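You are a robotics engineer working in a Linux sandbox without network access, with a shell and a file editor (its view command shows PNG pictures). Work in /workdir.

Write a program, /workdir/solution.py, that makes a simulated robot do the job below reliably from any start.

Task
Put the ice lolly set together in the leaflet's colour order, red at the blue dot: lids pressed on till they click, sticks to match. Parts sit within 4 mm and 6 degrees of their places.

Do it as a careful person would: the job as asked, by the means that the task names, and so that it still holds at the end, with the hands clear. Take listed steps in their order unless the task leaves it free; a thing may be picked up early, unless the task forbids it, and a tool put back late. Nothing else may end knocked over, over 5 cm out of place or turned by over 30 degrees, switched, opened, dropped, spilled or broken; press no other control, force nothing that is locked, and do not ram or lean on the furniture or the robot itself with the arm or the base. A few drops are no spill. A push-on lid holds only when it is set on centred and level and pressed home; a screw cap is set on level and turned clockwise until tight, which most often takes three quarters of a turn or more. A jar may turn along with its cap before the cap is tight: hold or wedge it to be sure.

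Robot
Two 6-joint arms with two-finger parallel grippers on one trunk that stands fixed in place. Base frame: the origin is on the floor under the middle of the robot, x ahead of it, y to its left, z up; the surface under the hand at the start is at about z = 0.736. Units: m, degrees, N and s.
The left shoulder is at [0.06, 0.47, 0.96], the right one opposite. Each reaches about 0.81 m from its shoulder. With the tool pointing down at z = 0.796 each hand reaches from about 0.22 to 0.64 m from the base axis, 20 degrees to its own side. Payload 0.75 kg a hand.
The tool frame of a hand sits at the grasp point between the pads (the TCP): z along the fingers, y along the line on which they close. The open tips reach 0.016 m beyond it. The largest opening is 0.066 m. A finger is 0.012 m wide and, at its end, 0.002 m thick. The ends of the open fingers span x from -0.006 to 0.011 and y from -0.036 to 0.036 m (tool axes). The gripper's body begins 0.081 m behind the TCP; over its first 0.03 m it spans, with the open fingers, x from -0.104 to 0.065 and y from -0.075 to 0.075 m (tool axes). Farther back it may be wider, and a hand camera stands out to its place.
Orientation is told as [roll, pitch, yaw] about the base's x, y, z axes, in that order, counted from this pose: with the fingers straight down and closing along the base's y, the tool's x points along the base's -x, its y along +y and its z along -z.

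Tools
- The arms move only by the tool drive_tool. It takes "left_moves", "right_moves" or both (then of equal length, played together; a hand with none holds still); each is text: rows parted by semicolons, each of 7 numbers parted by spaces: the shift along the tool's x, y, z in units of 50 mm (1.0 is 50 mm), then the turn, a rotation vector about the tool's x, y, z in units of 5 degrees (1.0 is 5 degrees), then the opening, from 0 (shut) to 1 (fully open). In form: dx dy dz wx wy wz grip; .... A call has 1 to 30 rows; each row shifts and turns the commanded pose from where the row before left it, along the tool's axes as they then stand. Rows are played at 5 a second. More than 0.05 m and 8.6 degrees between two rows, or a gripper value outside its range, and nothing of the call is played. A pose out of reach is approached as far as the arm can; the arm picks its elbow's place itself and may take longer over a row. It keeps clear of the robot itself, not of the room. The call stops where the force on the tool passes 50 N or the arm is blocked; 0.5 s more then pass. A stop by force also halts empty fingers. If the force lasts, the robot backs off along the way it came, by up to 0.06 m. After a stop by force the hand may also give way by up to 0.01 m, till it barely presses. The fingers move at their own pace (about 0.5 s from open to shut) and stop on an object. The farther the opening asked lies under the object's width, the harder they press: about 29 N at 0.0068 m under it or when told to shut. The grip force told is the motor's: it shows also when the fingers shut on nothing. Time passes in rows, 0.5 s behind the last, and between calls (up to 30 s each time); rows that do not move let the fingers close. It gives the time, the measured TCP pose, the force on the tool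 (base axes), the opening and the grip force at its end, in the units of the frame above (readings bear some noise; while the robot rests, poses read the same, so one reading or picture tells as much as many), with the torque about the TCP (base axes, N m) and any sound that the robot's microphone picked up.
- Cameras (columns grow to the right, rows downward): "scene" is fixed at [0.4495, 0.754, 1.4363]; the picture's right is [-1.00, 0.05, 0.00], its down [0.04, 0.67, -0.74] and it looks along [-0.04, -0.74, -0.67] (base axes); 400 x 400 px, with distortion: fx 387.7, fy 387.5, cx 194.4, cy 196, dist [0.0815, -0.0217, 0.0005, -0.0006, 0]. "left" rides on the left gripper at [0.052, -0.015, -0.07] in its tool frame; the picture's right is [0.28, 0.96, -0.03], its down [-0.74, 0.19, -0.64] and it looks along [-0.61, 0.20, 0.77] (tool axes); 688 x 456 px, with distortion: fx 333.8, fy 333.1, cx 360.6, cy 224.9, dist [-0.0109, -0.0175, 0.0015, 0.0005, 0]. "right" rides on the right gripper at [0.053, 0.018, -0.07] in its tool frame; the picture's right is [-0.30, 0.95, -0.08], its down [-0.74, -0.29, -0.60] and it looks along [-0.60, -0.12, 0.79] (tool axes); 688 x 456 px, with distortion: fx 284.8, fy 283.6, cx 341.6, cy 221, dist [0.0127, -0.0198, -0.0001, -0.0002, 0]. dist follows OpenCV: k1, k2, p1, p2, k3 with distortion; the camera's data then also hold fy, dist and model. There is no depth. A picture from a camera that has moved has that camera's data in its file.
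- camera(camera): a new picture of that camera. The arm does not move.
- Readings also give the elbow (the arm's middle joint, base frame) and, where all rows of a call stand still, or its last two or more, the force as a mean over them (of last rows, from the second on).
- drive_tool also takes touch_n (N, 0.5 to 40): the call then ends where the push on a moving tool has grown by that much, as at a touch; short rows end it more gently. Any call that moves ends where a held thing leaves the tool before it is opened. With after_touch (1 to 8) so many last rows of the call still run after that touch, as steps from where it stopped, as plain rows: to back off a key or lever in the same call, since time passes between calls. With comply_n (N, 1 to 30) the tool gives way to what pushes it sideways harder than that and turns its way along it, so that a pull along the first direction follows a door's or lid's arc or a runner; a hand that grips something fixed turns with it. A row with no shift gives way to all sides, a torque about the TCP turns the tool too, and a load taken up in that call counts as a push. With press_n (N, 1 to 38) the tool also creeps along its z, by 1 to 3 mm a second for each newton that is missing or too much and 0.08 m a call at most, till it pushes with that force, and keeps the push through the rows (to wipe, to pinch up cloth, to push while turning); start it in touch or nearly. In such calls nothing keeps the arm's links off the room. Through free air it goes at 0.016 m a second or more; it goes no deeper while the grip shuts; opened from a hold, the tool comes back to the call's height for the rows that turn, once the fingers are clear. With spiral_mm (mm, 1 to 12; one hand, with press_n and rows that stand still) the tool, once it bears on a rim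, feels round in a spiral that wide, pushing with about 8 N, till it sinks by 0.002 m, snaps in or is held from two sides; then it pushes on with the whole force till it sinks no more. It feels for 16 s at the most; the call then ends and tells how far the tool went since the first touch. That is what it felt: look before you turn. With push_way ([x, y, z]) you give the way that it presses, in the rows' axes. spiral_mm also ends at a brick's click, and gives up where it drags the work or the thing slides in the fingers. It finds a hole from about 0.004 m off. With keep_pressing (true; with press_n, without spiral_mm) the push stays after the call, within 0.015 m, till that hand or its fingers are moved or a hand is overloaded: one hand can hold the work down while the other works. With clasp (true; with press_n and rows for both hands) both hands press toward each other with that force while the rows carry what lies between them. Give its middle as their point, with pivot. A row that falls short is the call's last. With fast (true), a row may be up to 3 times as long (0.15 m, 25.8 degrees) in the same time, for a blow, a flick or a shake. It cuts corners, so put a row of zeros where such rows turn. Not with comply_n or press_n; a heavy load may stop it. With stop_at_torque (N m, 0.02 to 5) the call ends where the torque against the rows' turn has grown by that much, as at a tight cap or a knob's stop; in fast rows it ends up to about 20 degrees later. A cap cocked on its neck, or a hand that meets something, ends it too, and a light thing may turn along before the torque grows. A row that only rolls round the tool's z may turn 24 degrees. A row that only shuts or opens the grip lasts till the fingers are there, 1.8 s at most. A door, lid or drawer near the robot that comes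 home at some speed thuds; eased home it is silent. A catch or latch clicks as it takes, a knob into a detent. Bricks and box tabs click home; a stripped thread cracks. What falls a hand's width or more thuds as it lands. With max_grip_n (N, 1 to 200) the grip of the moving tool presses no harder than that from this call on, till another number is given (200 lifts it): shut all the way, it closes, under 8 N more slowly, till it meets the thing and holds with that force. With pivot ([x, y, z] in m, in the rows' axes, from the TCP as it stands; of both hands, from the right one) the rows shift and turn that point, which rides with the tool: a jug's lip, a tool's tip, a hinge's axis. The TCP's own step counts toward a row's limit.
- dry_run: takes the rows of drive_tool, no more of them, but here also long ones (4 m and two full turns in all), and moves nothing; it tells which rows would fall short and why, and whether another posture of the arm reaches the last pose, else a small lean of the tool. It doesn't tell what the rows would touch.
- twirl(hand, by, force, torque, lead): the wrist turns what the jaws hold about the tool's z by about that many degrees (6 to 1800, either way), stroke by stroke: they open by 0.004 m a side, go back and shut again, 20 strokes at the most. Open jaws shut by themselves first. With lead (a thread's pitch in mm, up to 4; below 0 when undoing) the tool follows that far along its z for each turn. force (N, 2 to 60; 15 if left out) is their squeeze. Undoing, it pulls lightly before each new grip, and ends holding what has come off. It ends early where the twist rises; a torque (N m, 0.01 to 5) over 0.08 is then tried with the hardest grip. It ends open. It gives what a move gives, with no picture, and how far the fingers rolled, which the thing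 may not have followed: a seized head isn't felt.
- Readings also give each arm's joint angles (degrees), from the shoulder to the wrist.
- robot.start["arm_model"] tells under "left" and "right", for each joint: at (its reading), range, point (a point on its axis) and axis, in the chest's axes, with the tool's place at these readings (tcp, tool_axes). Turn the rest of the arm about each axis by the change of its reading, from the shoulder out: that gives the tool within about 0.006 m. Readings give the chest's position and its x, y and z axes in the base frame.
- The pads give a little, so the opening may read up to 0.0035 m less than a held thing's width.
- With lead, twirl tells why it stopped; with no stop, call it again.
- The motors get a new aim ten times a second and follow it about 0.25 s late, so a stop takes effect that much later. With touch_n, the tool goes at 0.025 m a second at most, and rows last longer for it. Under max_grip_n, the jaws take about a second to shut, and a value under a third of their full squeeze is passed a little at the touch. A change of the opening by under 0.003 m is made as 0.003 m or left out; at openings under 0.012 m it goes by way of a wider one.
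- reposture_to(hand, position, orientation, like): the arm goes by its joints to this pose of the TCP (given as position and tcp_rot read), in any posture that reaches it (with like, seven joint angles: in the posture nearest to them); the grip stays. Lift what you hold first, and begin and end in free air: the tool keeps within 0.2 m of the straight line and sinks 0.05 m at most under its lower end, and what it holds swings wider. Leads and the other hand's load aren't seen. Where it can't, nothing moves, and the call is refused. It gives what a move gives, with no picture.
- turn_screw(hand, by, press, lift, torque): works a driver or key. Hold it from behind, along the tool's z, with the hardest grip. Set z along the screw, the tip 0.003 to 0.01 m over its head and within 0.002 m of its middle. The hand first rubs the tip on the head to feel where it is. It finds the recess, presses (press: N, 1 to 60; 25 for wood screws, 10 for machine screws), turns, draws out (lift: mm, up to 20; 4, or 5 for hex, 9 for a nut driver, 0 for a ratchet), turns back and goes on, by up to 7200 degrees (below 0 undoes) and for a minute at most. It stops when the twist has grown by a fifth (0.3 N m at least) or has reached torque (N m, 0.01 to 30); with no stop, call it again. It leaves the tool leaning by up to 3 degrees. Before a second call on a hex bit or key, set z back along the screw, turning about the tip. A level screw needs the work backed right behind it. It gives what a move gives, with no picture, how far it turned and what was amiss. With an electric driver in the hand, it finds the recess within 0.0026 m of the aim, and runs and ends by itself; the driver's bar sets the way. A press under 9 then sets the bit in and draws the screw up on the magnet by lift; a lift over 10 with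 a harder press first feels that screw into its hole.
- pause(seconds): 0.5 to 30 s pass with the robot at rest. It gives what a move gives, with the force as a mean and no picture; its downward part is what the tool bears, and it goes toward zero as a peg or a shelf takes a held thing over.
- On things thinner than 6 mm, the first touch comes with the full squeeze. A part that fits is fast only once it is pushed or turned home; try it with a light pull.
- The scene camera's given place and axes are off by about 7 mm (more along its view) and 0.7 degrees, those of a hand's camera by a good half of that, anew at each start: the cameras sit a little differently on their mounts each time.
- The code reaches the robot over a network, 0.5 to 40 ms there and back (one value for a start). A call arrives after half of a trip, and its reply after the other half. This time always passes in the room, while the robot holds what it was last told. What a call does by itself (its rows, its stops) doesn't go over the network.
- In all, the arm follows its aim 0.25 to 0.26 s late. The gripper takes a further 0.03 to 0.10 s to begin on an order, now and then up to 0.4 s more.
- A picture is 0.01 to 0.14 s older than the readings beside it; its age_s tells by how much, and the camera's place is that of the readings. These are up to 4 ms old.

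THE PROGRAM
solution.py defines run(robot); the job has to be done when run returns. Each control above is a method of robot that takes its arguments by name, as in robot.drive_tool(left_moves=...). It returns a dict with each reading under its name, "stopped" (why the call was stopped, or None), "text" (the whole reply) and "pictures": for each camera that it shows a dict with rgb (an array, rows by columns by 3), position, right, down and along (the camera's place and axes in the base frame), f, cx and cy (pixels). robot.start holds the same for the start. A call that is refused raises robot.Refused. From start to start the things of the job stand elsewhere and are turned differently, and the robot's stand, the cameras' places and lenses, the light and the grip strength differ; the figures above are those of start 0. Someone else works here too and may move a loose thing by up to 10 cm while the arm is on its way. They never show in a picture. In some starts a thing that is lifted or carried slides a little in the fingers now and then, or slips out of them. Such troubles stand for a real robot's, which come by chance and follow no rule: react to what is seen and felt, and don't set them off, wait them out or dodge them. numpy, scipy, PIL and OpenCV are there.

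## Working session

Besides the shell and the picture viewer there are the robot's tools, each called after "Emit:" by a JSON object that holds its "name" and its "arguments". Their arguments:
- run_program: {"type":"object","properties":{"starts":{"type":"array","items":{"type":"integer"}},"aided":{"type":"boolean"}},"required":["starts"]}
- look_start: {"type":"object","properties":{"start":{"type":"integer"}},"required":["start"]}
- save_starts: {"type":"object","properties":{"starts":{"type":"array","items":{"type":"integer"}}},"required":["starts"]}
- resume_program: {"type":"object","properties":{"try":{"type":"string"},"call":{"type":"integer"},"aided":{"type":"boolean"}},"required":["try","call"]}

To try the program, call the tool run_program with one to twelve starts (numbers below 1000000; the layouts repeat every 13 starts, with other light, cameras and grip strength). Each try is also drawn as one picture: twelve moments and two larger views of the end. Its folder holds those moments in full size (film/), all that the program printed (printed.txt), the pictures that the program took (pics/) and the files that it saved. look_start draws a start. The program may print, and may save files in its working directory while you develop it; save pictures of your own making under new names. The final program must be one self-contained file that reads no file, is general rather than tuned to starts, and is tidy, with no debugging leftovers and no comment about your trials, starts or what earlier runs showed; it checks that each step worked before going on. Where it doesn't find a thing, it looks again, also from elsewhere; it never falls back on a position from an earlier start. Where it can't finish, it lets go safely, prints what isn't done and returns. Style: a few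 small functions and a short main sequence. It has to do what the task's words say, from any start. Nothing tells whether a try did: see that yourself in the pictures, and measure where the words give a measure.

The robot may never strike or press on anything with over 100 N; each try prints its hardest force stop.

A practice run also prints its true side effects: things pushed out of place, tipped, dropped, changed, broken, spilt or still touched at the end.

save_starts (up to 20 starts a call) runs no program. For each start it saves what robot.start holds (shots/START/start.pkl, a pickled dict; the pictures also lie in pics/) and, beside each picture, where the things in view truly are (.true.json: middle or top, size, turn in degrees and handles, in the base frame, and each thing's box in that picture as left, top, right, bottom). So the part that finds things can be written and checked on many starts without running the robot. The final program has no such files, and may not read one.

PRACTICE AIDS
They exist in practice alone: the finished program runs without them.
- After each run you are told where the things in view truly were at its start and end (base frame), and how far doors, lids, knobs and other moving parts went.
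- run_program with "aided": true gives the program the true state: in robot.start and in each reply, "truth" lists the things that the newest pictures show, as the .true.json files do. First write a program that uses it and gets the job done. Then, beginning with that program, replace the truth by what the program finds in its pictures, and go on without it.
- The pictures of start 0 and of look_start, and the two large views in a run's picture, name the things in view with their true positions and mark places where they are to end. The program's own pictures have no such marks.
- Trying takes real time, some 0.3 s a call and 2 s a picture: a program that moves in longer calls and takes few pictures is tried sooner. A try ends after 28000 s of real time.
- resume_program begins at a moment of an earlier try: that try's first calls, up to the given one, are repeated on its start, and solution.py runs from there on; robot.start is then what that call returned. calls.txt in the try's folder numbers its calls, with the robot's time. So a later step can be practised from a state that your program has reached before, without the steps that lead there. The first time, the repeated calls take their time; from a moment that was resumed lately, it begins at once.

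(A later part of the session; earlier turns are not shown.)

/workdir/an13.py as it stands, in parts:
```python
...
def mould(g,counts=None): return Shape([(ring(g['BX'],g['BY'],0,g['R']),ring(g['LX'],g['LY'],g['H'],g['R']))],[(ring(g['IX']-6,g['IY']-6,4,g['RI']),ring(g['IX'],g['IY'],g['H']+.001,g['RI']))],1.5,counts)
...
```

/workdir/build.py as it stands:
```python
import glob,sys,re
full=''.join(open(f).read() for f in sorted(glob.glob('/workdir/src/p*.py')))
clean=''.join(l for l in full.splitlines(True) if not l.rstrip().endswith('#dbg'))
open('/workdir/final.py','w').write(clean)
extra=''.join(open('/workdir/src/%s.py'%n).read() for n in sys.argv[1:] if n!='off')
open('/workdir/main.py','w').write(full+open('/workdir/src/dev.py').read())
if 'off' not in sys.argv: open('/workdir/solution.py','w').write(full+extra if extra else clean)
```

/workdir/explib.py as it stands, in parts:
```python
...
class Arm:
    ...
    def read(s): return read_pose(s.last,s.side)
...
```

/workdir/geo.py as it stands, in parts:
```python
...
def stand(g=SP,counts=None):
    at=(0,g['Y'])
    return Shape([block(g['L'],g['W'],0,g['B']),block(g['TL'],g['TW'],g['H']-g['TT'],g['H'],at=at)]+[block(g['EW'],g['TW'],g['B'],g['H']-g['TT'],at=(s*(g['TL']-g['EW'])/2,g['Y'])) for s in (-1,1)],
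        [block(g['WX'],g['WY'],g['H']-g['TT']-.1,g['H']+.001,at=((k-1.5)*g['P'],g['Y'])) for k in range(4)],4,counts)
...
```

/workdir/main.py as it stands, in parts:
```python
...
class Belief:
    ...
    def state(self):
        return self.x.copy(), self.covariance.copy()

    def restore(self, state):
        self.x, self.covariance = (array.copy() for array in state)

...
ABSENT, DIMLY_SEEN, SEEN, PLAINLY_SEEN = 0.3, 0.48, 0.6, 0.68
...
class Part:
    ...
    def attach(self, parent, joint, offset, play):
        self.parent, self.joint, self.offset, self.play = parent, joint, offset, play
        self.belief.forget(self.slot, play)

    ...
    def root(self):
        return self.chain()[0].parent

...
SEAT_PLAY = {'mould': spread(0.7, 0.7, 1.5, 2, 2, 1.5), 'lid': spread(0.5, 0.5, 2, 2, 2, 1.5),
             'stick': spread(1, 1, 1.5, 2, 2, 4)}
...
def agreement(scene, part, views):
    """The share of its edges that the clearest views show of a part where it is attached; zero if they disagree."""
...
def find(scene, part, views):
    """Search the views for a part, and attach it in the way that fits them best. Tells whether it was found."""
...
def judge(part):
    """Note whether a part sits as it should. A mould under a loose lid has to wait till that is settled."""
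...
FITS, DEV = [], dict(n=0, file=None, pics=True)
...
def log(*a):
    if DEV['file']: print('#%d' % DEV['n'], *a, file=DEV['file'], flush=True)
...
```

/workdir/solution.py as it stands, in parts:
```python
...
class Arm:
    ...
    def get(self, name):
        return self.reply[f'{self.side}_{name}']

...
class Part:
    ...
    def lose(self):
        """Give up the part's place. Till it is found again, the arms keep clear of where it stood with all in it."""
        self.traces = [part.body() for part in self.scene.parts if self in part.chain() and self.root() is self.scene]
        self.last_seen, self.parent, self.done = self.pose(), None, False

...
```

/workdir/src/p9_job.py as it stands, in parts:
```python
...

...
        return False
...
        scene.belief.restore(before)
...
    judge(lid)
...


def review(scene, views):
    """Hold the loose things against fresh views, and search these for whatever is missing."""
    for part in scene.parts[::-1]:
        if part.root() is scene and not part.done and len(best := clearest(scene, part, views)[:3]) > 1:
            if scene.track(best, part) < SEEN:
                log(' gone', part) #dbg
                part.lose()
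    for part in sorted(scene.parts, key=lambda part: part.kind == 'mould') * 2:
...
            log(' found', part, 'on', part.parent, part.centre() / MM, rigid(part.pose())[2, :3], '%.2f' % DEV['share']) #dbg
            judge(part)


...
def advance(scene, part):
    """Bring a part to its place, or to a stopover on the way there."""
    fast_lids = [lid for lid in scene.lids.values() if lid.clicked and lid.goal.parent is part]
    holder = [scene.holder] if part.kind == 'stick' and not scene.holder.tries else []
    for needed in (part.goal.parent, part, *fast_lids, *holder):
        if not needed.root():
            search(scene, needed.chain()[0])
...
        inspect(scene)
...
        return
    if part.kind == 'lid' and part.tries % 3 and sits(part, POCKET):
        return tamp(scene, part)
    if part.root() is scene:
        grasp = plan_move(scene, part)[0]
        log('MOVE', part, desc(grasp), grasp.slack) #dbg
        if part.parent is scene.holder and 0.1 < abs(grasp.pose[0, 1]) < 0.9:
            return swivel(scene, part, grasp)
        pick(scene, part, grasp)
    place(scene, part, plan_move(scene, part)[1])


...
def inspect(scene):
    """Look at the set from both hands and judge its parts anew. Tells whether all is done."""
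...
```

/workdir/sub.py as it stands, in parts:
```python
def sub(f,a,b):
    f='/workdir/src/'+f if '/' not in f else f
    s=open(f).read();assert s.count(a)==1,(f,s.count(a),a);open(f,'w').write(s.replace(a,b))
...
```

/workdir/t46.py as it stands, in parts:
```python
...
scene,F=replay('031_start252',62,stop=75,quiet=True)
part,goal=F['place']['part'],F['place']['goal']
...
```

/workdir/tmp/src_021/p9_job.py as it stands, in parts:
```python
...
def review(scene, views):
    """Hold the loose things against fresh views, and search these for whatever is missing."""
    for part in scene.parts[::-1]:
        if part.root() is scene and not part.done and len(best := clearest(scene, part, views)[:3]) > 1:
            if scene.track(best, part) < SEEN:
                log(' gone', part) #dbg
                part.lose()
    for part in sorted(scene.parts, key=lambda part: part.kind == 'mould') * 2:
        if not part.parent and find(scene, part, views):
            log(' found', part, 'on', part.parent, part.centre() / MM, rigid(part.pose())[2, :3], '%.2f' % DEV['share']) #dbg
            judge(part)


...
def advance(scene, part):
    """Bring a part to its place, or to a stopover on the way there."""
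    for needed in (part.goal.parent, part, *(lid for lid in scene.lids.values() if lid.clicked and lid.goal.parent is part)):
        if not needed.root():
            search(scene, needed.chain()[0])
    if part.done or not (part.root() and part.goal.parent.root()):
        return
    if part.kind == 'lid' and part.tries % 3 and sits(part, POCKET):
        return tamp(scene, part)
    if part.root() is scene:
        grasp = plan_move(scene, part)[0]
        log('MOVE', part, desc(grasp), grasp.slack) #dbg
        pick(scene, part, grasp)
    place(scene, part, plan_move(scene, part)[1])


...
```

```bash
cd /workdir && cat src/p2_vision.py; cat runs/047_start319/printed.txt; cat ck.py src/ckpt.py src/go.py src/dev.py
```

```text
# ---------------------------------------------------------------- pictures

CHANNELS = {'red': (1, -0.5, -0.5), 'yellow': (0.5, 0.5, -1), 'green': (-0.5, 1, -0.5), 'blue': (-0.7, -0.3, 1),
            'wood': (0.9, 0.1, -1)}
HUES = {'red': (0, 18, 0.45), 'yellow': (50, 13, 0.38), 'green': (122, 35, 0.34), 'blue': (215, 25, 0.5),
        'wood': (27, 16, 0.3)}
COLOURS = ('red', 'yellow', 'green', 'blue')
Edges = namedtuple('Edges', 'pixels normals motion lines sizes sort worth')
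CREASE, RIM, FAINT = range(3)
Fit = namedtuple('Fit', 'move information quality count')


def camera_pose(picture):
    pose = shift(*picture['position'])
    pose[:3, :3] = Rotation.from_matrix(np.array([picture['right'], picture['down'], picture['along']]).T).as_matrix()
    return pose


def sample(image, pixels):
    pixels = pixels.astype(np.float32)
    return cv2.remap(image, pixels[..., 0], pixels[..., 1], cv2.INTER_LINEAR, borderMode=cv2.BORDER_REPLICATE)


class View:
    """A white-balanced picture with its lens, the camera's pose and how both arms stood."""

    def __init__(self, picture, arm):
        self.arm, self.pose, self.read = arm, arm.camera(), arm.read
        self.hand, self.other_arm = arm.hand(), arm.other.bodies(load=False)
        self.focal = np.array([picture['f'], picture.get('fy', picture['f'])])
        self.middle = np.array([picture['cx'], picture['cy']])
        self.lens = picture.get('dist', np.zeros(5))
        rgb = np.ascontiguousarray(picture['rgb'], np.uint8)
        patches = cv2.resize(rgb, None, fx=0.2, fy=0.2, interpolation=cv2.INTER_AREA).reshape(-1, 3)
        grey = patches[(patches.min(1) > 0.6 * patches.max(1)) & (patches.min(1) > 20) & (patches.max(1) < 250)]
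        self.rgb = cv2.transform(rgb, np.diag(grey.mean() / grey.mean(0))) if len(grey) else rgb
        self.size = np.array(rgb.shape[1::-1])
        self.masks = {}

    def project(self, points):
        """Pixels of points in the camera's frame, and which of them lie in the picture."""
        x, y = np.moveaxis(points[..., :2] / np.maximum(points[..., 2:], 1e-3), -1, 0)
        (k1, k2, p1, p2, k3), r = self.lens, np.minimum(x * x + y * y, 3)
        gain = 1 + r * (k1 + r * (k2 + r * k3))
        bent = np.stack([x * gain + 2 * p1 * x * y + p2 * (r + 2 * x * x),
                         y * gain + 2 * p2 * x * y + p1 * (r + 2 * y * y)], -1)
        pixels = bent * self.focal + self.middle
        return pixels, (points[..., 2] > 0.02) & (pixels > 4).all(-1) & (pixels < self.size - 5).all(-1)

    def open_sky(self):
        """One where the camera's own hand is not in the way, else zero."""
        pixels = np.moveaxis(np.mgrid[4:self.size[1]:8, 4:self.size[0]:8][::-1], 0, -1)
        rays = np.c_[(pixels.reshape(-1, 2) - self.middle) / self.focal, np.ones(pixels[..., 0].size)]
        free = np.isinf(self.hand.cast(inv(self.arm.mount()), rays)[0]).reshape(pixels.shape[:2])
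        return cv2.resize(np.uint8(free), tuple(self.size))

    def locate(self, points, pose=None):
        """The pixels of a grid of points of the room, and how well each is in sight, from 0 to 1."""
        rays = carry(inv(self.pose if pose is None else pose), points)
        pixels, inside = self.project(rays)
        return pixels, inside * np.minimum(1, 0.38 / norm(rays, axis=2)) ** 3 * sample(self.open_sky, pixels)

    def sight(self, points, pose=None):
        return self.locate(points[None], pose)[1][0]

    def votes(self, colour, points):
        """How much speaks for the colour at a grid of points of the room, and how much could."""
        pixels, sight = self.locate(points)
        return np.array([self.tint(colour, pixels) * sight, sight])

    def channels(self, colour):
        """An image with one channel for a thing's creases and one that is bright within its outline."""
        if colour == 'white':
            return np.float32(cv2.merge([functools.reduce(cv2.min, cv2.split(self.rgb))] * 2))
        return cv2.transform(np.float32(self.rgb), np.float32([(0.5, 0.5, 0.5), CHANNELS[colour]]))

    def tint(self, colour, pixels):
        """How far the pixels have the colour, from 0 to 1. White counts as far as it outshines what is round it."""
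        if colour not in self.masks:
            soft = cv2.GaussianBlur(np.float32(self.rgb), (0, 0), 0.7)
            hue, saturation, value = cv2.split(cv2.cvtColor(soft, cv2.COLOR_RGB2HSV))
            if colour == 'white':
                mask = (saturation < 0.3) * np.clip(value / (cv2.blur(value, (81, 81)) + 5) - 0.6, 0, 1)
            else:
                middle, width, full = HUES[colour]
                strength = np.minimum(2 * saturation / full - 1, saturation * value / 10 - 0.6)
                mask = (abs((hue - middle + 180) % 360 - 180) < width) * np.clip(strength, 0, 1)
            self.masks[colour] = np.uint8(255 * mask)
        return sample(self.masks[colour], pixels) / 255


def first_hit(bodies, rays):
    """Depth at which each ray from the origin meets any of the bodies."""
    depth = np.full(len(rays), np.inf)
    for shape, pose in bodies:
        near = norm(np.cross(rays, carry(pose, shape.centre)), axis=1) < 1.1 * shape.radius * norm(rays, axis=1)
        if near.any():
            depth[near] = np.minimum(depth[near], shape.cast(pose, rays[near])[0])
    return depth


def outline(view, part, pose, alike, others):
    """The edges that a part at pose (camera frame) must show; normals point to the darker side."""
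    shape = part.shape
    points = carry(pose, shape.points)
    across, far = np.cross(points, shape.tangents @ rigid(pose)[:3, :3].T), norm(points, axis=1)
    index = np.flatnonzero(view.project(points)[1] & (norm(across, axis=1) > 0.25 * far))
    points, across, slack = points[index], across[index], 1.5 * MM / far[index]
    across *= (far[index] / norm(across, axis=1) / view.focal[0])[:, None]
    (one, one_normal), (two, two_normal) = (shape.cast(pose, points + k * across) for k in (0.05, -0.05))
    rim = np.isinf(one) != np.isinf(two)
    light = [np.where(np.isinf(depth), -9, normal @ view.pose[2, :3] - 0.1 * (depth > other + slack))
             for depth, normal, other in ((one, one_normal, two), (two, two_normal, one))]
    across *= np.where(light[0] > light[1], -1, 1)[:, None]
    turning = ((one_normal - two_normal) * across).sum(1) * (light[1] - light[0])
    ridge = ((one_normal * two_normal).sum(1) < 0.5) & (turning > 0)
    cliff = (one > two + 2 * slack) | (two > one + 2 * slack)
    broad = np.isfinite(shape.cast(pose, points - 1.2 * across)[0] + shape.cast(pose, points + 1.2 * across)[0])
    top = np.maximum(*light) > 0.5
    keep = rim | ((ridge | cliff) & top & broad & (abs(np.minimum(one, two) - 1) < slack) & (part.kind != 'stick'))
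    shaded = carry(view.pose, points)[:, 2] < part.scene.pose()[2, 3] + 0.025
    worth = np.select([top & cliff, rim & ~shaded], [1, 0.45], 0.25) if part.kind == 'mould' else np.where(rim, 1, 0.4)
    index, points, across, rim, worth, slack = (values[keep] for values in (index, points, across, rim, worth, slack))
    keep = np.minimum(*(first_hit(alike + others, points + k * across) for k in (2, -2))) > 1 - 2 * slack
    sort = np.where(rim, np.where(np.isfinite(first_hit(alike, points + 2 * across)), FAINT, RIM), CREASE)
    index, points, across, sort, worth = (values[keep] for values in (index, points, across, sort, worth))
    pixels = view.project(points)[0]
    normals = view.project(points + across)[0] - pixels
    normals /= norm(normals, axis=1, keepdims=True)
    sizes = view.focal[0] / points[:, 2]
    pull = np.dstack([np.tile(np.eye(2), (len(index), 1, 1)), -points[:, :2] / points[:, 2:]]) @ pose[:3, :3]
    motion = np.dstack([pull, np.cross(shape.points[index, None], pull)]) * sizes[:, None, None]
    return Edges(pixels, normals, motion, shape.edge[index], sizes, sort, np.where(sort == FAINT, 0.25, worth))


def contrasts(image, edges, reach):
    """Contrast across each edge sample, every half pixel within reach, relative to a clear edge."""
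    offsets = np.arange(-reach - 1.5, reach + 1.6, 0.5)
    lines = edges.pixels[:, None] + offsets[:, None] * edges.normals[:, None]
    along = (edges.normals[:, ::-1] * (1, -1))[:, None]
    profile = sum(sample(image, lines + k * along) for k in (-1.2, 0, 1.2)) / 3
    falls = cv2.filter2D(profile, -1, np.float32([[1, 2, 2, 0, -2, -2, -1]]) / 5)[:, 3:-3]
    fall = np.choose(edges.sort[:, None], [falls[..., 0], falls[..., 1], 0.7 * norm(falls, axis=2)])
    return fall / max(7.0, 0.2 * np.percentile(fall.max(1), 80))


def edge_distances(image, bins):
    """For each of so many directions: how far every pixel lies from an edge that darkens that way."""
    soft = cv2.GaussianBlur(image, (0, 0), 0.7)
    dx, dy = cv2.Sobel(soft, -1, 1, 0), cv2.Sobel(soft, -1, 0, 1)
    floor = max(22.0, 0.2 * np.percentile(np.hypot(dx, dy), 99))
    rows, columns = np.nonzero(cv2.Canny(np.int16(dx), np.int16(dy), 0.8 * floor, floor, L2gradient=True))
    angles, maps = np.arctan2(-dy[rows, columns], -dx[rows, columns]), np.ones((bins, *image.shape), np.uint8)
    for k, blank in enumerate(maps):
        blank[rows, columns] = np.cos(angles - 2 * math.pi * k / bins) < 0.88
    return np.array([cv2.distanceTransform(blank, cv2.DIST_L2, 3) for blank in maps]).clip(0, 100)


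def coarse_move(image, edges, move, covariance):
    """The move within the covariance that lays most samples on edges, by a narrowing random search."""
    some, root = RNG.permutation(np.flatnonzero(edges.sort != FAINT))[:100], np.linalg.cholesky(covariance)
    motion, pixels = edges.motion[some] @ root, edges.pixels[some]
    reach = min(3 * norm(motion, axis=2).max() + 5, 100)
    low, high = np.int32(np.maximum(pixels.min(0) - reach, 0)), np.int32(pixels.max(0) + reach)
    maps = np.vstack([edge_distances(channel, 12) for channel in cv2.split(image[low[1]:high[1], low[0]:high[0]])])
    bins = np.rint(np.arctan2(*edges.normals[some].T[::-1]) * 6 / math.pi).astype(int) % 12 + 12 * edges.sort[some]
    pixels = pixels - low - edges.motion[some] @ move
    mean, cloud, weights = np.linalg.solve(root, move), np.eye(6), edges.worth[some]
    for count in (2000, 1000) + (500,) * 8:
        scatter = np.linalg.cholesky(cloud)
        blur = max(1, 0.3 * norm(motion @ scatter, axis=(1, 2)).mean())
        trials = np.vstack([mean, mean + RNG.standard_normal((count, 6)) @ scatter.T])
        at = np.rint(pixels + np.tensordot(trials, motion, (1, 2))).astype(int).clip(0, np.array(maps.shape[:0:-1]) - 1)
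        hits = 1 / (1 + (maps[bins, at[..., 1], at[..., 0]] / blur) ** 2) @ weights / weights.sum()
        best = trials[np.argsort(0.003 * (trials ** 2).sum(1) - hits)[:25]]
        mean, cloud = best[0], np.cov(best.T) + 0.05 * cloud
        if blur == 1:
            break
    return root @ mean


def fine_fit(image, edges, move, covariance, reach):
    """Robust least squares on the nearest edges. Blur may fatten the thing; each line has a small error of its own."""
    fall = contrasts(image, edges, reach + 1)
    offsets = np.arange(-reach - 0.5, reach + 0.6, 0.5)
    peak = (fall[:, 1:-1] >= fall[:, :-2]) & (fall[:, 1:-1] > fall[:, 2:])
    score = peak * np.sqrt(np.maximum(fall[:, 1:-1], 0)) * np.exp(-(offsets / reach) ** 2)
    rows, at = np.arange(len(fall)), score.argmax(1)
    before, top, after = (fall[rows, at + k] for k in range(3))
    found = offsets[at] + 0.25 * (before - after) / np.minimum(before - 2 * top + after, -1e-6)
    trust = peak[rows, at] * np.clip(1.5 * top - 0.5, 0, 1)
    noise = 0.3 ** 2 + np.bincount(edges.lines)[edges.lines] * (0.15 ** 2 + (0.07 * MM * edges.sizes) ** 2)
    slopes = np.c_[np.einsum('ij,ijk->ik', edges.normals, edges.motion), np.ones(len(rows))]
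    wanted = found + slopes[:, :6] @ move
    prior = np.pad(inv(covariance), (0, 1)) + np.diag([0] * 6 + [0.4 ** -2])
    move, tolerance = np.r_[move, 0], 0.7 + 0.15 * MM * edges.sizes
    for width in (reach, reach / 2, 1, 1, 1):
        weights = trust / noise / (1 + ((wanted - slopes @ move) / (width * tolerance)) ** 2) ** 2
        information = slopes.T @ (slopes * weights[:, None]) + prior
        move = np.linalg.solve(information, slopes.T @ (weights * wanted))
    quality = np.average(trust * (abs(wanted - slopes @ move) < 1.2 * tolerance), weights=edges.worth)
    return Fit(move[:6], inv(inv(information)[:6, :6]), quality, len(rows))


def match(view, part, pose, covariance, bodies):
    """Fit the part's edges near pose (camera frame). None where too little of it is in view."""
    image, fit, move = view.channels(part.colour), None, np.zeros(6)
    for reach in (0, 3, 2):
        edges = outline(view, part, pose @ twist(move), *bodies)
        if edges.worth[edges.sort != FAINT].sum() < 22:
            return None
        if reach:
            fit = fine_fit(image, edges, move, covariance, reach)
        move = fit.move if reach else coarse_move(image, edges, move, covariance)
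    tint = view.tint(part.colour, (edges.pixels - edges.normals)[None]).mean()
    return fit._replace(quality=fit.quality * min(1, 3 * tint + 0.4 * (part.colour == 'wood')))
white mould: the white mould is not where it was
white mould: the yellow lid was not found
white mould: the white mould was not found
white mould: the yellow lid was not found
white mould: the yellow lid was not found
white mould: the yellow lid was not found
white mould: the yellow lid was not found
white mould: the yellow lid was not found
white mould: the yellow lid was not found
white mould: the yellow lid was not found
white mould: the yellow lid was not found
white mould: the yellow lid was not found
Not done: white mould, yellow lid, yellow stick
# usage: ck.py RUNDIR CALL [parts] [key=value..] -> builds solution.py that resumes from that checkpoint
import sys,base64,zlib,os
d=open('runs/%s/ck%04d.pkl'%(sys.argv[1],int(sys.argv[2])),'rb').read()
open('src/ckpt.py','w').write("CK=%r\nDEV.update(parts=%s,%s)\n"%(base64.b64encode(zlib.compress(d)).decode(),sys.argv[3] if len(sys.argv)>3 else 99,','.join(sys.argv[4:])))
os.system('python3 build.py dev ckpt go')
DEV.update(parts=8)
_run = run
def run(robot):
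    global Scene, assign, take_stock
    tap = Tap(robot); DEV['file'] = DEV['file'] or open('log.txt', 'w')
    if 'CK' in globals():
        scene = thaw(zlib.decompress(base64.b64decode(CK)), tap); keep = Scene
        def Scene(robot):
            global Scene
            Scene = keep; return scene
        assign = take_stock = lambda *a: None
    try: _run(tap)
    except KeyboardInterrupt: pass
    except BaseException: log(traceback.format_exc()); print('CRASH', traceback.format_exc()[-200:])
    finally: pickle.dump(dict(start=tap.start, log=tap.log), open('log.pkl', 'wb'))


# ================================================================ dev harness
import pickle, time, sys, traceback, os, io, base64, zlib
np.set_printoptions(suppress=True, precision=2, linewidth=200, floatmode='fixed')
UNIT = spread(1, 1, 1, 1, 1, 1)
FITS, DEV = [], dict(n=0, file=None, pics=True)
T0 = time.time()
def unit(v): return v / norm(v)
def log(*a):
    if DEV['file']: print('#%d' % DEV['n'], *a, file=DEV['file'], flush=True)
def desc(p):
    g = p.pose; return '%s%s%+d%s' % (p.arm.side[0], 'se'[int(abs(g[0, 1]) > .72)], round(math.degrees(math.acos(-g[2, 2])) * np.sign(-g[2, 0])), 'k' if .1 < abs(g[0, 1]) < .9 else '')
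def overlay(scene, view, parts=None, z=1):
    im = np.clip(view.rgb[:, :, ::-1], 0, 255).astype(np.uint8).copy()
    if z != 1: im = cv2.resize(im, None, fx=z, fy=z, interpolation=cv2.INTER_CUBIC)
    for p in parts or scene.placed():
        if not p.root(): continue
        e = outline(view, p, inv(view.pose) @ p.pose(), *scene.around(view, p))
        for u in e.pixels: cv2.circle(im, tuple(np.round(((u + .5) * z - .5) * 16).astype(int)), 10, (255, 0, 255), -1, cv2.LINE_AA, 4)
    return im[::-1, ::-1].copy()
def report(scene):
    for view in {id(f[0]): f[0] for f in FITS}.values():
        fs = [f for f in FITS if f[0] is view]
        if not hasattr(view, 'n') or view.n < DEV['n'] - 1: continue
        log('  pic', view.n, view.arm.side[0], ' '.join(p.kind + ':' + ('-' if f is None else '%.2f/%d/%d' % (f.quality, m, f.count)) for v, p, f, m in fs))
        if DEV['pics']: cv2.imwrite('o%04d.jpg' % view.n, overlay(scene, view, list({f[1] for f in fs})), [1, 90])
    FITS.clear()
_snap = Scene.snap
def snap(self, arm):
    v = _snap(self, arm); v.n = DEV['n']; return v
Scene.snap = snap
Scene.__str__ = lambda s: 'table'
class Tap:
    def __init__(s, robot):
        s.r, s.start, s.Refused, s.log = robot, robot.start, robot.Refused, []
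    def __getattr__(s, name):
        if name.startswith('__'): raise AttributeError(name)
        def call(**kw):
            if DEV['pics'] and time.time() - T0 > DEV.get('limit', 4500): log('TIME LIMIT'); print('DEV TIME LIMIT'); raise KeyboardInterrupt
            t = time.time(); r = getattr(s.r, name)(**kw); DEV['n'] += 1; DEV[name] = DEV.get(name, 0) + np.array([time.time() - t, 1])
            s.log.append((name, kw, dict(r, pictures={c: dict(p, rgb=None) for c, p in r.get('pictures', {}).items()})))
            extra = [l for l in r['text'].split('\n') if l.strip() and not l.startswith(('left', 'right', 'chest', 't:', 'stops so'))]
            if name == 'drive_tool' and (extra or r['stopped']): log('  TEXT', extra)
            return r
        return call
class Pick(pickle.Pickler):
    def persistent_id(s, o):
        if isinstance(o, Tap): return 'tap'
        if isinstance(o, type) and globals().get(o.__name__) is o: return 'class ' + o.__name__
        for k, v in SHAPES.items():
            if o is v: return 'shape ' + k
def thaw(data, tap):
    u = pickle.Unpickler(io.BytesIO(data))
    u.persistent_load = lambda p: tap if p == 'tap' else globals()[p[6:]] if p.startswith('class') else SHAPES[p[6:]]
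    scene, DEV['n'], RNG.bit_generator.state = u.load()
    return scene
def checkpoint(scene):
    log('CHECKPOINT cpu %.0f' % time.process_time(), DEV.get('camera'), DEV.get('drive_tool'))
    if DEV['pics']: Pick(open('ck%04d.pkl' % DEV['n'], 'wb')).dump((scene, DEV['n'], RNG.bit_generator.state))
    DEV['parts'] = DEV.get('parts', 99) - 1
    if DEV['parts'] < 0: raise KeyboardInterrupt
```

```bash
cd /workdir && cat > e1.py <<'EOF'
from sub import *
sub('p9_job.py','''def review(scene, views):''','''def find_capped(scene, mould, views):
    """Search a mould's window for its lid, which would hide it there. Tells whether the two were found."""
    lid = next((lid for lid in scene.lids.values() if lid.goal and lid.goal.parent is mould), None)
    if not lid or lid.root() or not scene.stand.parent:
        return False
    before, bearer = scene.belief.state(), lid.parent
    for part in (mould, lid):
        part.attach(*part.goal[:3], SEAT_PLAY[part.kind])
    mould.done = agreement(scene, lid, views) > PLAINLY_SEEN
    log(' CAPPED', lid, mould.done) #dbg
    if not mould.done:
        scene.belief.restore(before)
        mould.parent, lid.parent = None, bearer
    judge(lid)
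    return mould.done


def review(scene, views):''')
sub('p9_job.py','''        if not part.parent and find(scene, part, views):''','''        if not part.parent and (find_capped(scene, part, views) or find(scene, part, views)):''')
sub('p9_job.py','''    if part.done or not (part.root() and part.goal.parent.root()):
        return
''','''    if fast_lids and part.parent is scene.stand and not part.done:
        inspect(scene)
    if part.done or not all(needed.root() for needed in (part.goal.parent, part, *fast_lids)):
        return
''')
EOF
python3 e1.py; cat src/p1_geom.py | sed -n 95,171p; ls runs/048_start319 | grep ck; grep -n "MOVE\|JUDGE\|CHECKPOINT" runs/048_start319/log.txt | cut -c1-150
```

```text
        self.solids, self.corners = len(solids), np.vstack([np.vstack(solid) for solid in solids])
        self.low, self.high = self.corners.min(0), self.corners.max(0)
        self.centre, self.radius = (self.low + self.high) / 2, norm(self.high - self.low) / 2
        starts, ends = np.swapaxes(lines, 0, 1)
        lengths = norm(ends - starts, axis=1)
        counts = np.round(lengths / (step * MM)).astype(int)
        self.edge = np.repeat(np.arange(len(lines)), counts)
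        along = np.concatenate([(np.arange(count) + 0.5) / max(count, 1) for count in counts])
        self.points = starts[self.edge] + (ends - starts)[self.edge] * along[:, None]
        self.tangents = ((ends - starts) / lengths[:, None])[self.edge]

    def cast(self, pose, rays):
        """Depth and surface normal at which rays from the origin first meet the shape at pose."""
        back = inv(pose)
        slope = self.normals @ (back[:3, :3] @ rays.T) + 1e-12
        reach = (self.offsets - self.normals @ back[:3, 3])[..., None] / slope
        ahead, behind = np.where(slope < 0, reach, -np.inf), np.where(slope > 0, reach, np.inf)
        enter, leave = ahead.max(1), behind.min(1)
        solid = np.arange(len(enter))[:, None] < self.solids
        depth = np.where(solid, enter, leave)
        inside = (depth[:, None] + 1e-7 > enter) & (depth[:, None] + 1e-7 < leave)
        real = inside[:, :self.solids].any(1) & ~inside[:, self.solids:].any(1) & (enter < leave) & (depth > 0)
        piece, ray = np.where(real, depth, np.inf).argmin(0), np.arange(len(rays))
        face = np.where(solid, ahead.argmax(1), behind.argmin(1))[piece, ray]
        normals = self.normals[piece, face] * np.where(solid[piece], 1, -1)
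        return np.where(real[piece, ray], depth[piece, ray], np.inf), normals @ rigid(pose)[:3, :3].T

    def distance(self, points, limit):
        """How near the points come to the solids, up to limit."""
        points = points[((points > self.low - limit) & (points < self.high + limit)).all(1)]
        heights = self.normals[:self.solids] @ points.T - self.offsets[:self.solids, :, None]
        return heights.max(1).min(initial=limit)


def clearance(bodies, obstacles, limit):
    """Smallest gap, up to limit, between two lists of (shape, pose)."""
    for (shape, pose), (other, other_pose) in itertools.product(bodies, obstacles):
        between = inv(pose) @ other_pose
        if norm(carry(between, other.centre) - shape.centre) < shape.radius + 1.1 * other.radius + limit:
            limit = shape.distance(carry(between, other.points), limit)
            limit = other.distance(carry(inv(between), shape.points), limit)
    return limit


def stick_face(y):
    half = [(10.9, 66), (11.65, 97), (10.7, 102.8), (8.15, 105.7), (4.1, 107.6)]
    return np.array([(x, y, z) for x, z in half + [(-x, z) for x, z in half[::-1]]]) * MM


@functools.lru_cache
def hand_shape(opening, camera_y):
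    """Fingers, rail, bracket, camera and wrist in the tool frame; the arguments are in whole mm."""
    sections = [(13, 2.5, 16), (50, 24, -41), (62, 28, -66), (56, 40, -82)]
    solids = [block(52, 148, -106, -81, at=(4, 0)), block(86, 48, -140, -85, at=(-63, 0)),
              block(44, 30, -104, -75, at=(42, camera_y)), block(60, 72, -230, -104)]
    for side in (1, -1):
        rings = [ring(wide, thick, z, at=(2, side * (opening + thick) / 2)) for wide, thick, z in sections]
        solids += zip(rings[1:], rings)
    return Shape(solids, step=6)


WINDOWS = [(k - 1.5) * 69.95 for k in range(4)]
SLOTS = [(k - 1.5) * 50 for k in range(4)]
SHAPES = {
    'stand': Shape([block(292, 80, 3.9, 4), block(291.6, 50.1, 44.6, 50.1)]
                   + [block(6, 50.1, 4, 44.6, at=(x, 0)) for x in (-142.8, 142.8)],
                   [block(45.2, 25.2, 44.5, 50.101, at=(x, 0)) for x in WINDOWS], step=4),
    'holder': Shape([block(200, 60, 1, 8), block(200, 28, 8, 38)], step=4),
    'mould': Shape([(ring(42, 22, 0, 3), ring(46, 26, 85, 3.8))], [(ring(36, 16, 3), ring(40, 20, 85.001))]),
    'lid': Shape([block(54, 34, 6, 17), block(38.5, 18.6, 0, 6.1)],
                 [block(48.2, 28, 10.1, 17.001), block(12.7, 4.45, -0.001, 10.101)], step=1.5),
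    'stick': Shape([block(11.8, 3.2, 0, 66.1), (stick_face(-3.75), stick_face(3.75))], step=1.5),
}
FOREARM = Shape([block(70, 70, -30, 300)], step=20)
TRUNK = Shape([block(380, 1100, 0, 885)], step=40)
TABLE = Shape([block(3000, 3000, -300, 0)], step=3000)
FAR_SIDE = Shape([(ring(400, 1000, 0), ring(200, 1000, 300, at=(100, 0)))], step=20)
ck0057.pkl
ck0147.pkl
ck0189.pkl
ck0225.pkl
ck0268.pkl
ck0318.pkl
ck0330.pkl
ck0401.pkl
ck0431.pkl
17:#57 CHECKPOINT cpu 21 [16.22 22.00] [93.59 35.00]
18:#57 MOVE white mould ls+12 0
125:#147  JUDGE white mould [-0.88 -0.31 -0.25 -0.52  0.24 -0.40] True
126:#147 CHECKPOINT cpu 31 [40.77 57.00] [167.89  90.00]
127:#147 MOVE white mould ls-4 0
175:#189  JUDGE white mould [-0.67 -0.77 -0.06 -0.23  0.78 -0.07] True
176:#189 CHECKPOINT cpu 38 [51.94 74.00] [201.85 115.00]
177:#189 MOVE white mould ls-4 0
218:#225  JUDGE white mould [ 0.68 -0.25 -0.19 -0.38 -0.75 -0.48] True
219:#225 CHECKPOINT cpu 44 [61.25 89.00] [231.22 136.00]
220:#225 MOVE white mould ls-4 0
267:#268  JUDGE white mould [ 0.11  0.12 -0.55 -0.20 -0.31 -0.13] True
268:#268 CHECKPOINT cpu 49 [ 70.55 104.00] [265.85 164.00]
269:#268 MOVE red lid re+44 0
318:#318  JUDGE white mould [ 0.84 -1.41 -0.34 -1.25 -0.64 -0.38] True
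319:#318  JUDGE red lid [-0.08  0.17  0.49  1.47  0.59 -0.81] True
320:#318 CHECKPOINT cpu 53 [ 79.03 117.00] [322.34 201.00]
321:#318 MOVE green lid re+28 0
324:#330 CHECKPOINT cpu 54 [ 79.66 118.00] [335.27 212.00]
327:#350 MOVE green lid ls+4 0
382:#401  JUDGE white mould [ 0.11  0.05  0.08 -0.22 -0.75  0.66] True
383:#401  JUDGE green lid [ 0.08  0.02  0.26  0.11 -0.63 -0.15] True
384:#401 CHECKPOINT cpu 61 [ 93.25 139.00] [425.29 262.00]
385:#401 MOVE yellow lid re+32 0.3
405:#431 CHECKPOINT cpu 67 [ 95.69 143.00] [468.18 288.00]
```

```bash
cd /workdir && cat src/p7_plan.py src/p5_paths.py
```

```text
# ---------------------------------------------------------------- grasps

# For each kind: heights at which to hold it and its sizes there (mm), and how well it must be lined up (m).
Kind = namedtuple('Kind', 'holds sizes tolerance')
KINDS = {'mould': Kind((70, 77, 82), (45.4, 25.4), 0.0006), 'lid': Kind((12,), (54, 34), 0.0004),
         'stick': Kind((88, 97), (22.8, 7.5), 0.0003)}
MOULD_WITH_LID = Kind((91,), (54, 34), 0.0006)
# Where a part is to go, and how deep it goes in there (m).
Goal = namedtuple('Goal', 'parent joint offset depth')
# The tool's pose in the part's frame, the width between the pads, the opening to come with, the share of margins used.
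Grasp = namedtuple('Grasp', 'cost arm pose width opening slack')
BACK_OFF, LIFT, PAD = shift(z=-0.045), 0.04, shift(z=-0.007)
# A skew grasp turns the part as the fingers shut, and with a stick its holder, which may turn only a little.
SKEWS, SMALL_SKEWS = (-42, -34, -26, -18, -10, 10, 18, 26, 34, 42), (-20, -14, -8, 8, 14, 20)


def kind_of(part):
    return MOULD_WITH_LID if part.lid() else KINDS[part.kind]


def goal_pose(goal):
    return rigid(goal.parent.pose() @ goal.joint @ goal.offset)


def held_grasp(part):
    arm = part.parent
    return Grasp(0, arm, inv(rigid(part.pose())) @ arm.tool(), arm.get('width') + MM, FULL_OPENING, 0.75)


def needed_rise(arm, tool):
    """How far the tool has to rise for the hand to be just clear of the table."""
    return max(0, arm.scene.pose()[2, 3] + 0.002 - carry(tool, arm.hand(0.03).corners)[:, 2].min())


def effort(grasp, tool, lift, opening, obstacles):
    """What it costs to bring the tool to a pose, along its fingers or from above; infinite if it cannot be done."""
    arm, postures, gap = grasp.arm, [], 0.008
    if (rise := needed_rise(arm, tool)) > 0.012:
        return np.inf
    for pose in (tool, shift(z=lift) @ tool, tool @ BACK_OFF):
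        postures.append(arm.solve(shift(z=rise) @ pose, grasp.slack))
        if postures[-1] is None or tool[2, 2] > -0.2:
            return np.inf
    for q in (*postures, (postures[0] + postures[1]) / 2, (postures[0] + postures[2]) / 2):
        gap = clearance(arm.bodies(q, opening, load=False), obstacles, gap)
        if gap < 0.002 * (1 - grasp.slack):
            return np.inf
    return max(map(strain, postures)) + 2 * (1 + tool[2, 2]) + 400 * (0.008 - gap) + 200 * rise


def grasps(scene, part, pose, slack=0.0, skews=(0,)):
    """All ways to take the part at this pose, the cheapest first."""
    kind, obstacles, found = kind_of(part), scene.obstacles(part)[1:], []
    leans = range(-172, 181, 3 if slack else 8)
    for arm, skew, quarter, lean, hold in itertools.product(scene.arms, skews, range(4), leans, kind.holds):
        attitude = turn(z=(quarter * 90 + skew) * DEG) @ turn(y=(180 - lean) * DEG)
        tool = pose @ shift(z=hold * MM * scene.scale()) @ attitude @ PAD
        if tool[2, 2] < -0.3 and abs(tool[2, 1]) < 0.3 and not (skew and quarter % 2):
            across, width = np.roll(kind.sizes, quarter) * MM * scene.scale()
            width = width * math.cos(skew * DEG) + across * abs(math.sin(skew * DEG))
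            blind = max(0, 0.05 - norm((inv(pose) @ tool @ arm.nominal_mount)[:2, 3]))
            extra = abs(skew) / 10 + 60 * blind + kind.holds.index(hold) + RNG.uniform(0, max(0, part.tries - 2))
            for opening in (min(width + room, FULL_OPENING) for room in (0.018, 0.01)):
                grasp = Grasp(0, arm, inv(pose) @ shift(z=needed_rise(arm, tool)) @ tool, width, opening, slack)
                cost = effort(grasp, tool, LIFT, opening, obstacles) + extra + 150 * (width + 0.018 - opening)
                if cost < np.inf:
                    found.append(grasp._replace(cost=cost))
                    break
    return sorted(found, key=lambda grasp: grasp.cost)


def best_way(scene, part, options, goal):
    """The cheapest grasp that also brings the part to the goal, either way round: (cost, grasp, goal)."""
    best, obstacles = (np.inf, None, None), scene.obstacles(part)[1:]
    ends = [(end, goal_pose(end)) for end in (goal, goal._replace(offset=goal.offset @ turn(z=math.pi)))]
    for grasp, (end, pose) in itertools.product(options, ends):
        if grasp.cost < best[0]:
            cost = grasp.cost + effort(grasp, pose @ grasp.pose, goal.depth + 0.015, grasp.width + 0.008, obstacles)
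            best = (cost, grasp, end) if cost < best[0] else best
    return best


def free_places(scene, part, rotation):
    """Places on the table at which the part, so turned, has room all round."""
    obstacles, room = scene.obstacles(part)[1:], Shape([block(100, 100, 0, 100, 45)], step=10)
    places = [at for at in itertools.product(np.arange(0.26, 0.56, 0.05), np.arange(-0.3, 0.31, 0.06))
              if clearance([(room, shift(*at, scene.pose()[2, 3]))], obstacles, 0.01) >= 0.01]
    return [Goal(scene, shift(*np.divide(at, scene.scale())), turn(z=yaw * DEG) @ resting(part.shape, rotation), 0)
            for at in places for yaw in range(0, 180 if rotation[2, 2] > 0.5 else 360, 36)]


def stopovers(scene, part):
    """Groups of free places where the part could be set down to be taken anew, the best group first."""
    if part.kind == 'stick' and scene.holder.parent:
        slots = [Goal(scene.holder, shift(x * MM, 0, 8 * MM), np.eye(4), 0.03) for x in SLOTS]
        others = [stick.pose()[:3, 3] for stick in scene.sticks.values() if stick.root() is scene]
        yield [slot for slot in slots if all(norm(goal_pose(slot)[:3, 3] - foot) > 0.03 for foot in others)]
    for rotation in [ON_SIDE] if part.kind == 'stick' else [np.eye(4), ON_SIDE, ON_END]:
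        yield free_places(scene, part, rotation)


def way_aside(scene, part, options):
    """The easiest way to set the part down anywhere, on the best face that will do: (cost, grasp, place)."""
    for rotation in RESTS[part.kind]:
        found = [best_way(scene, part, options, stop) for stop in free_places(scene, part, rotation)]
        if any(grasp for _, grasp, _ in found):
            return min(found, key=lambda way: way[0])
    return np.inf, None, None


def plan_stopover(scene, part, options, onward, group):
    """A way to one of the stopovers from which one of the onward grasps can take the part: (cost, grasp, stopover)."""
    best = np.inf, None, None
    for stop in group:
        later = best_way(scene, part, onward, stop)[0]
        if later < best[0]:
            cost, grasp, stop = best_way(scene, part, options, stop)
            best = (cost + later, grasp, stop) if cost + later < best[0] else best
    return best


def ways(scene, part):
    """Ever bolder tries to find a way for the part: straight to its goal, by a stopover, or just elsewhere."""
    options, onward, pose = {}, {}, rigid(part.pose())
    for slack in (0, 0.3, 0.6):
        options[slack] = grasps(scene, part, pose, slack) if part.root() is scene else [held_grasp(part)]
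        if not options[slack] and (part.parent is scene or (part.parent is scene.holder and slack > 0.5)):
            options[slack] = grasps(scene, part, pose, slack, SKEWS if part.parent is scene else SMALL_SKEWS)
        yield best_way(scene, part, options[slack], part.goal)
        onward[slack] = grasps(scene, part, goal_pose(part.goal), slack)
    for group, slack in itertools.product(stopovers(scene, part), options):
        if options[slack]:
            yield plan_stopover(scene, part, options[slack], onward[slack], group)
    if part.tries > 3:
        yield from (way_aside(scene, part, some) for some in options.values() if some)


def plan_move(scene, part):
    """A grasp and where to bring the part with it."""
    for _, grasp, end in ways(scene, part):
        if grasp:
            return grasp, end
    part.tries += 2
    if part.parent is scene:
        part.lose()
    raise Trouble(f'there is no way to bring the {part} to its place')


# ---------------------------------------------------------------- paths and viewpoints

HOVER = 0.0015


def strain(q):
    """How awkward a posture is."""
    near_limits = np.maximum(0, np.maximum(LOWEST - q, q - HIGHEST) / (15 * DEG) + 1)
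    return (near_limits ** 2).sum() + 0.1 * (q[3] ** 2 + 0.3 * q[5] ** 2)


def raised(arm, q):
    """A posture and others that lie ever higher over it."""
    lifts = np.array([(-10, 0), (-14, 12), (-25, 0), (-32, 20), (-50, 20), (-60, 40)]) * DEG
    straight = [arm.solve(shift(z=height) @ arm.tool(q)) for height in (0.04, 0.08)]
    swung = [np.clip(q + np.r_[0, lift, 0, 0, 0], np.minimum(q, LOWEST), np.maximum(q, HIGHEST)) for lift in lifts]
    return [tuple(via) for via in (q, *straight, *swung) if via is not None]


def route(arm, goal, margin=0.03):
    """A free path to the goal, with the hand raised on the way as far as needed; None if there is none."""
    obstacles, start = arm.scene.obstacles() + arm.other.bodies(), arm.joints()
    ends = [(arm.tool(q)[:3, 3], clearance(arm.bodies(q), obstacles, margin)) for q in (start, goal)]

    def clear(q):
        needed = min(margin, *(gap - 0.002 + 5 * margin * norm(arm.tool(q)[:3, 3] - place) for place, gap in ends))
        return clearance(arm.bodies(q), obstacles, margin) >= needed and arm.tool(q)[0, 3] > 0.15

    @functools.lru_cache
    def free(a, b):
        return all(clear(q) for q in arm.between(a, b, margin))

    up, down = raised(arm, start), raised(arm, goal)
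    ceiling = [(TABLE, shift(z=0.13) @ arm.scene.pose())] * int(norm((ends[0][0] - ends[1][0])[:2]) > 0.05)
    up_cost, down_cost = ([k + 10 * (clearance(arm.bodies(q), ceiling, 0) < 0) for k, q in enumerate(vias)]
                          for vias in (up, down))
    pairs = sorted(np.ndindex(len(up), len(down)), key=lambda pair: up_cost[pair[0]] + down_cost[pair[1]])
    for middle, (i, j) in itertools.product(([], [tuple(PARKED)]), pairs):
        stops = [up[0], up[i], *middle, down[j], down[0]]
        legs = [leg for leg in zip(stops, stops[1:]) if leg[0] != leg[1]]
        if all(free(*leg) for leg in sorted(legs, key=lambda leg: norm(np.subtract(*leg)))):
            return [q for leg in legs for q in arm.between(*leg)]
    return None


def travel(arm, goal):
    """Go to the goal through free air; the other arm makes room if it has to and holds nothing."""
    if goal is None:
        raise Trouble(f'the {arm.side} arm cannot reach there')
    if abs(goal - arm.joints()).max() < 2 * DEG:
        return
    path = clearance(arm.bodies(goal), arm.other.bodies(), 0.03) > 0.025 and route(arm, goal)
    if not path and not arm.other.load():
        arm.other.follow(route(arm.other, PARKED) or [])
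    if not path and clearance(arm.bodies(goal), arm.other.bodies(), 0.03) > 0.015:
        path = route(arm, goal) or route(arm, goal, 0.018) or route(arm, goal, 0.008)
    if not path:
        raise Trouble(f'the {arm.side} arm has no free way')
    if not arm.follow(path):
        raise Trouble(f'the {arm.side} arm was stopped')


def nudge(arm, step, learn=True):
    """Turn the joints by a little."""
    if len(arm.between(arm.joints(), arm.joints() + step)) > 2 or not arm.follow([arm.joints() + step], learn):
        raise Trouble(f'the {arm.side} arm is not where it should be')


def glide(arm, pose, step=0.005, learn=True):
    """Move the tool to a pose in a straight line."""
    start = arm.tool()
    move = untwist(inv(start) @ pose)
    shares = np.linspace(0, 1, 2 + int(norm(move[:3]) / step))[1:]
    if not arm.follow([arm.reach(start @ twist(share * move)) for share in shares], learn):
        raise Trouble(f'the {arm.side} arm was stopped')


def back_off(arm):
    """Draw the hand back along its fingers, as far as the arm allows."""
    poses = [arm.tool() @ shift(z=-length) for length in (0.045, 0.037, 0.03, 0.02)]
    glide(arm, next((pose for pose in poses if arm.solve(pose, 1) is not None), poses[-1]), 0.008)


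def settle(arm, pose, point, tolerance, leeway=0.0015):
    """Nudge the sticky joints till a point (tool frame) is near where the pose puts it; leeway is for its height."""
    for attempt in range(12):
        q, slopes, error = arm.joints(), arm.slopes(point), carry(pose, point) - carry(arm.tool(), point)
        step, patience = arm.reach(pose) - q, 1 + attempt / 8
        step[3:] *= abs(step[3:]) > 0.8 * DEG * patience
        log('   settle', error / MM, step / DEG) #dbg
        if not step[3:].any() and norm(error / (tolerance, tolerance, leeway)) < patience:
            return
        step[:3] = np.linalg.solve(slopes[:, :3], error - slopes[:, 3:] @ step[3:])
        step[:3] *= abs(step[:3]) * norm(slopes[:, :3], axis=0) > tolerance / 2
        nudge(arm, step)


def trim(arm, point, target, tolerance):
    """Sink a point (tool frame) to just over a target, from where the shoulder alone will bring it there.

    Only the light joints steer. Tells whether the point was there already.
    """
    for attempt in range(30):
        slopes, error = arm.slopes(point), target - carry(arm.tool(), point)
        aside = np.eye(3) - np.outer(slopes[:, 1] / slopes[2, 1], (0, 0, 1))
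        joints = max(([0, 1, 3], [0, 1, 4]), key=lambda joints: abs(np.linalg.det(slopes[:, joints])))
        step, miss = np.zeros(6), norm(aside @ error)
        log('   trim', error / MM, '%.2f' % (miss / MM)) #dbg
        if error[2] > -0.2 * MM or (miss < tolerance * (1 + attempt / 20) and error[2] > -2 * HOVER):
            return attempt == 0 or error[2] > -0.2 * MM
        step[joints] = np.linalg.solve(slopes[:, joints], error)
        sink = (step[1] + HOVER / slopes[2, 1]) * 0.6 * (error[2] < -2 * HOVER)
        step *= norm(aside @ slopes, axis=0) * abs(step) > 0.6 * tolerance
        step[1] = max(sink, 0)
        nudge(arm, step)
    if (target - carry(arm.tool(), point))[2] < -0.008:
        raise Trouble(f'the {arm.side} hand does not come down')
    return False


def viewpoint(arm, points, distance, cost, elevations, avoid):
    """The cheapest posture from which the hand camera sees the points; None if there is none."""
    centre, back, options = points.mean(0), turn(x=-20 * DEG) @ inv(arm.mount()), []
    for azimuth, elevation, far in itertools.product(range(0, 360, 20), elevations, (distance, 1.3 * distance)):
        eye = shift(*centre) @ turn(z=azimuth * DEG) @ turn(y=(90 + elevation) * DEG) @ shift(z=-far)
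        for roll in range(0, 360, 30):
            q = arm.solve(eye @ turn(z=roll * DEG) @ back)
            if q is not None and q[4] > 25 * DEG:
                options.append((strain(q) + 2 * far / distance + cost(q, eye), q, eye[:3, 3]))
    obstacles, best, best_cost = arm.scene.obstacles() + avoid, None, np.inf
    for value, q, eye in sorted(options, key=lambda option: option[0]):
        if value > best_cost:
            break
        if clearance(arm.bodies(q, FULL_OPENING), obstacles, 0.03) >= 0.03 and arm.tool(q)[0, 3] > 0.2:
            bodies = [(shape, shift(*-eye) @ pose) for shape, pose in obstacles if shape is not TABLE]
            value += 8 * (first_hit(bodies, points - eye) < 0.97).mean()
            if value < best_cost:
                best, best_cost = q, value
    return best


def next_view(arm, places, views):
    """A posture, unlike the earlier ones, that shows the places which have been seen least."""
    lens, mount = View(arm.first_picture, arm), arm.mount()
    earlier = np.array([view.read for view in views if view.arm is arm] or [PARKED])
    need = 0.45 ** sum((view.sight(places) for view in views), np.zeros(len(places)))
    nearby = norm(places[:, None] - places, axis=2) < 0.11

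    def cost(q, eye):
        novelty = min(2.2, norm((q - earlier) * (2, 1, 1, 1.3, 1, 0.8), axis=1).min())
        return -1.5 * novelty - 8 * lens.sight(places, arm.tool(q) @ mount) @ need / need.sum()

    target = places[np.argmax(nearby @ need * RNG.uniform(0.7, 1, len(places)))]
    return viewpoint(arm, target[None], 0.3, cost, (55, 70, 85), arm.other.bodies(PARKED))


def survey(arm, places, count, earlier):
    """So many new views of these places, taken from above all that may stand there unseen."""
    views, arm.scene.unseen = [], [(TABLE, shift(z=0.87))]
    for _ in range(count):
        with contextlib.suppress(Trouble):
            travel(arm.other, PARKED)
            travel(arm, next_view(arm, places, earlier + views))
            if arm.opening:
                arm.grip(0)
            views.append(arm.scene.snap(arm))
    arm.scene.unseen = []
    return views
```

```bash
cd /workdir && python3 ck.py 048_start319 401 3 && cat >> src/ckpt.py <<'EOF'
_assemble = assemble
def assemble(scene):
    if not DEV.get('forced'):
        DEV['forced']=1
        lid = scene.lids['green']; m = lid.parent
        lid.lose(); m.lose()
        scene.lids['red'].parent.done = False
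    _assemble(scene)
EOF
python3 build.py dev ckpt go && python3 -c "import ast;ast.parse(open('solution.py').read())"
```

```text
(no output)
```

Emit:
{"name": "resume_program", "arguments": {"try": "048_start319", "call": 401}}

```text
start 319: the program ran to its end; ended at 713 s after 102 calls; force stops 0; side effects: none; picture: runs/049_start319/film.png
truly, at the start (base frame, m): lolly stand middle [0.422, 0.107, 0.76], turned -39.0 degrees; lolly mould middle [0.39, 0.314, 0.777], turned 13.0 degrees; red lolly stick middle [0.612, 0.064, 0.795], turned 100.0 degrees; lolly mould middle [0.4, 0.44, 0.777], turned -168.0 degrees; yellow lolly stick middle [0.592, 0.158, 0.795], turned 100.0 degrees; lolly mould middle [0.521, 0.294, 0.777], turned -61.0 degrees; green lolly stick middle [0.583, 0.205, 0.795], turned -78.0 degrees; lolly mould middle [0.558, 0.518, 0.777], turned -139.0 degrees; blue lolly stick middle [0.603, 0.111, 0.795], turned -80.0 degrees; red drip lid middle [0.481, -0.234, 0.744], turned -80.0 degrees; yellow drip lid middle [0.539, -0.103, 0.744], turned -6.0 degrees; green drip lid middle [0.399, -0.066, 0.744], turned -113.0 degrees; blue drip lid middle [0.588, -0.226, 0.744], turned 59.0 degrees; stick holder middle [0.597, 0.135, 0.754], turned -80.0 degrees
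truly, at the end (base frame, m): lolly stand middle [0.417, 0.111, 0.76], turned -39.0 degrees; lolly mould middle [0.391, 0.133, 0.781], turned -39.0 degrees; red lolly stick middle [0.612, 0.064, 0.795], turned 100.0 degrees; lolly mould middle [0.444, 0.089, 0.781], turned 141.0 degrees; yellow lolly stick middle [0.592, 0.158, 0.795], turned 100.0 degrees; lolly mould middle [0.338, 0.174, 0.781], turned -40.0 degrees; green lolly stick middle [0.583, 0.205, 0.795], turned -78.0 degrees; lolly mould middle [0.496, 0.047, 0.781], turned 141.0 degrees; blue lolly stick middle [0.603, 0.111, 0.795], turned -80.0 degrees; red drip lid middle [0.338, 0.174, 0.825], turned -41.0 degrees; yellow drip lid middle [0.391, 0.133, 0.825], turned -38.0 degrees; green drip lid middle [0.444, 0.089, 0.825], turned -38.0 degrees; blue drip lid middle [0.588, -0.226, 0.744], turned 59.0 degrees; stick holder middle [0.597, 0.135, 0.754], turned -80.0 degrees; leaflet middle [0.771, 0.111, 0.868], turned -86.0 degrees
```

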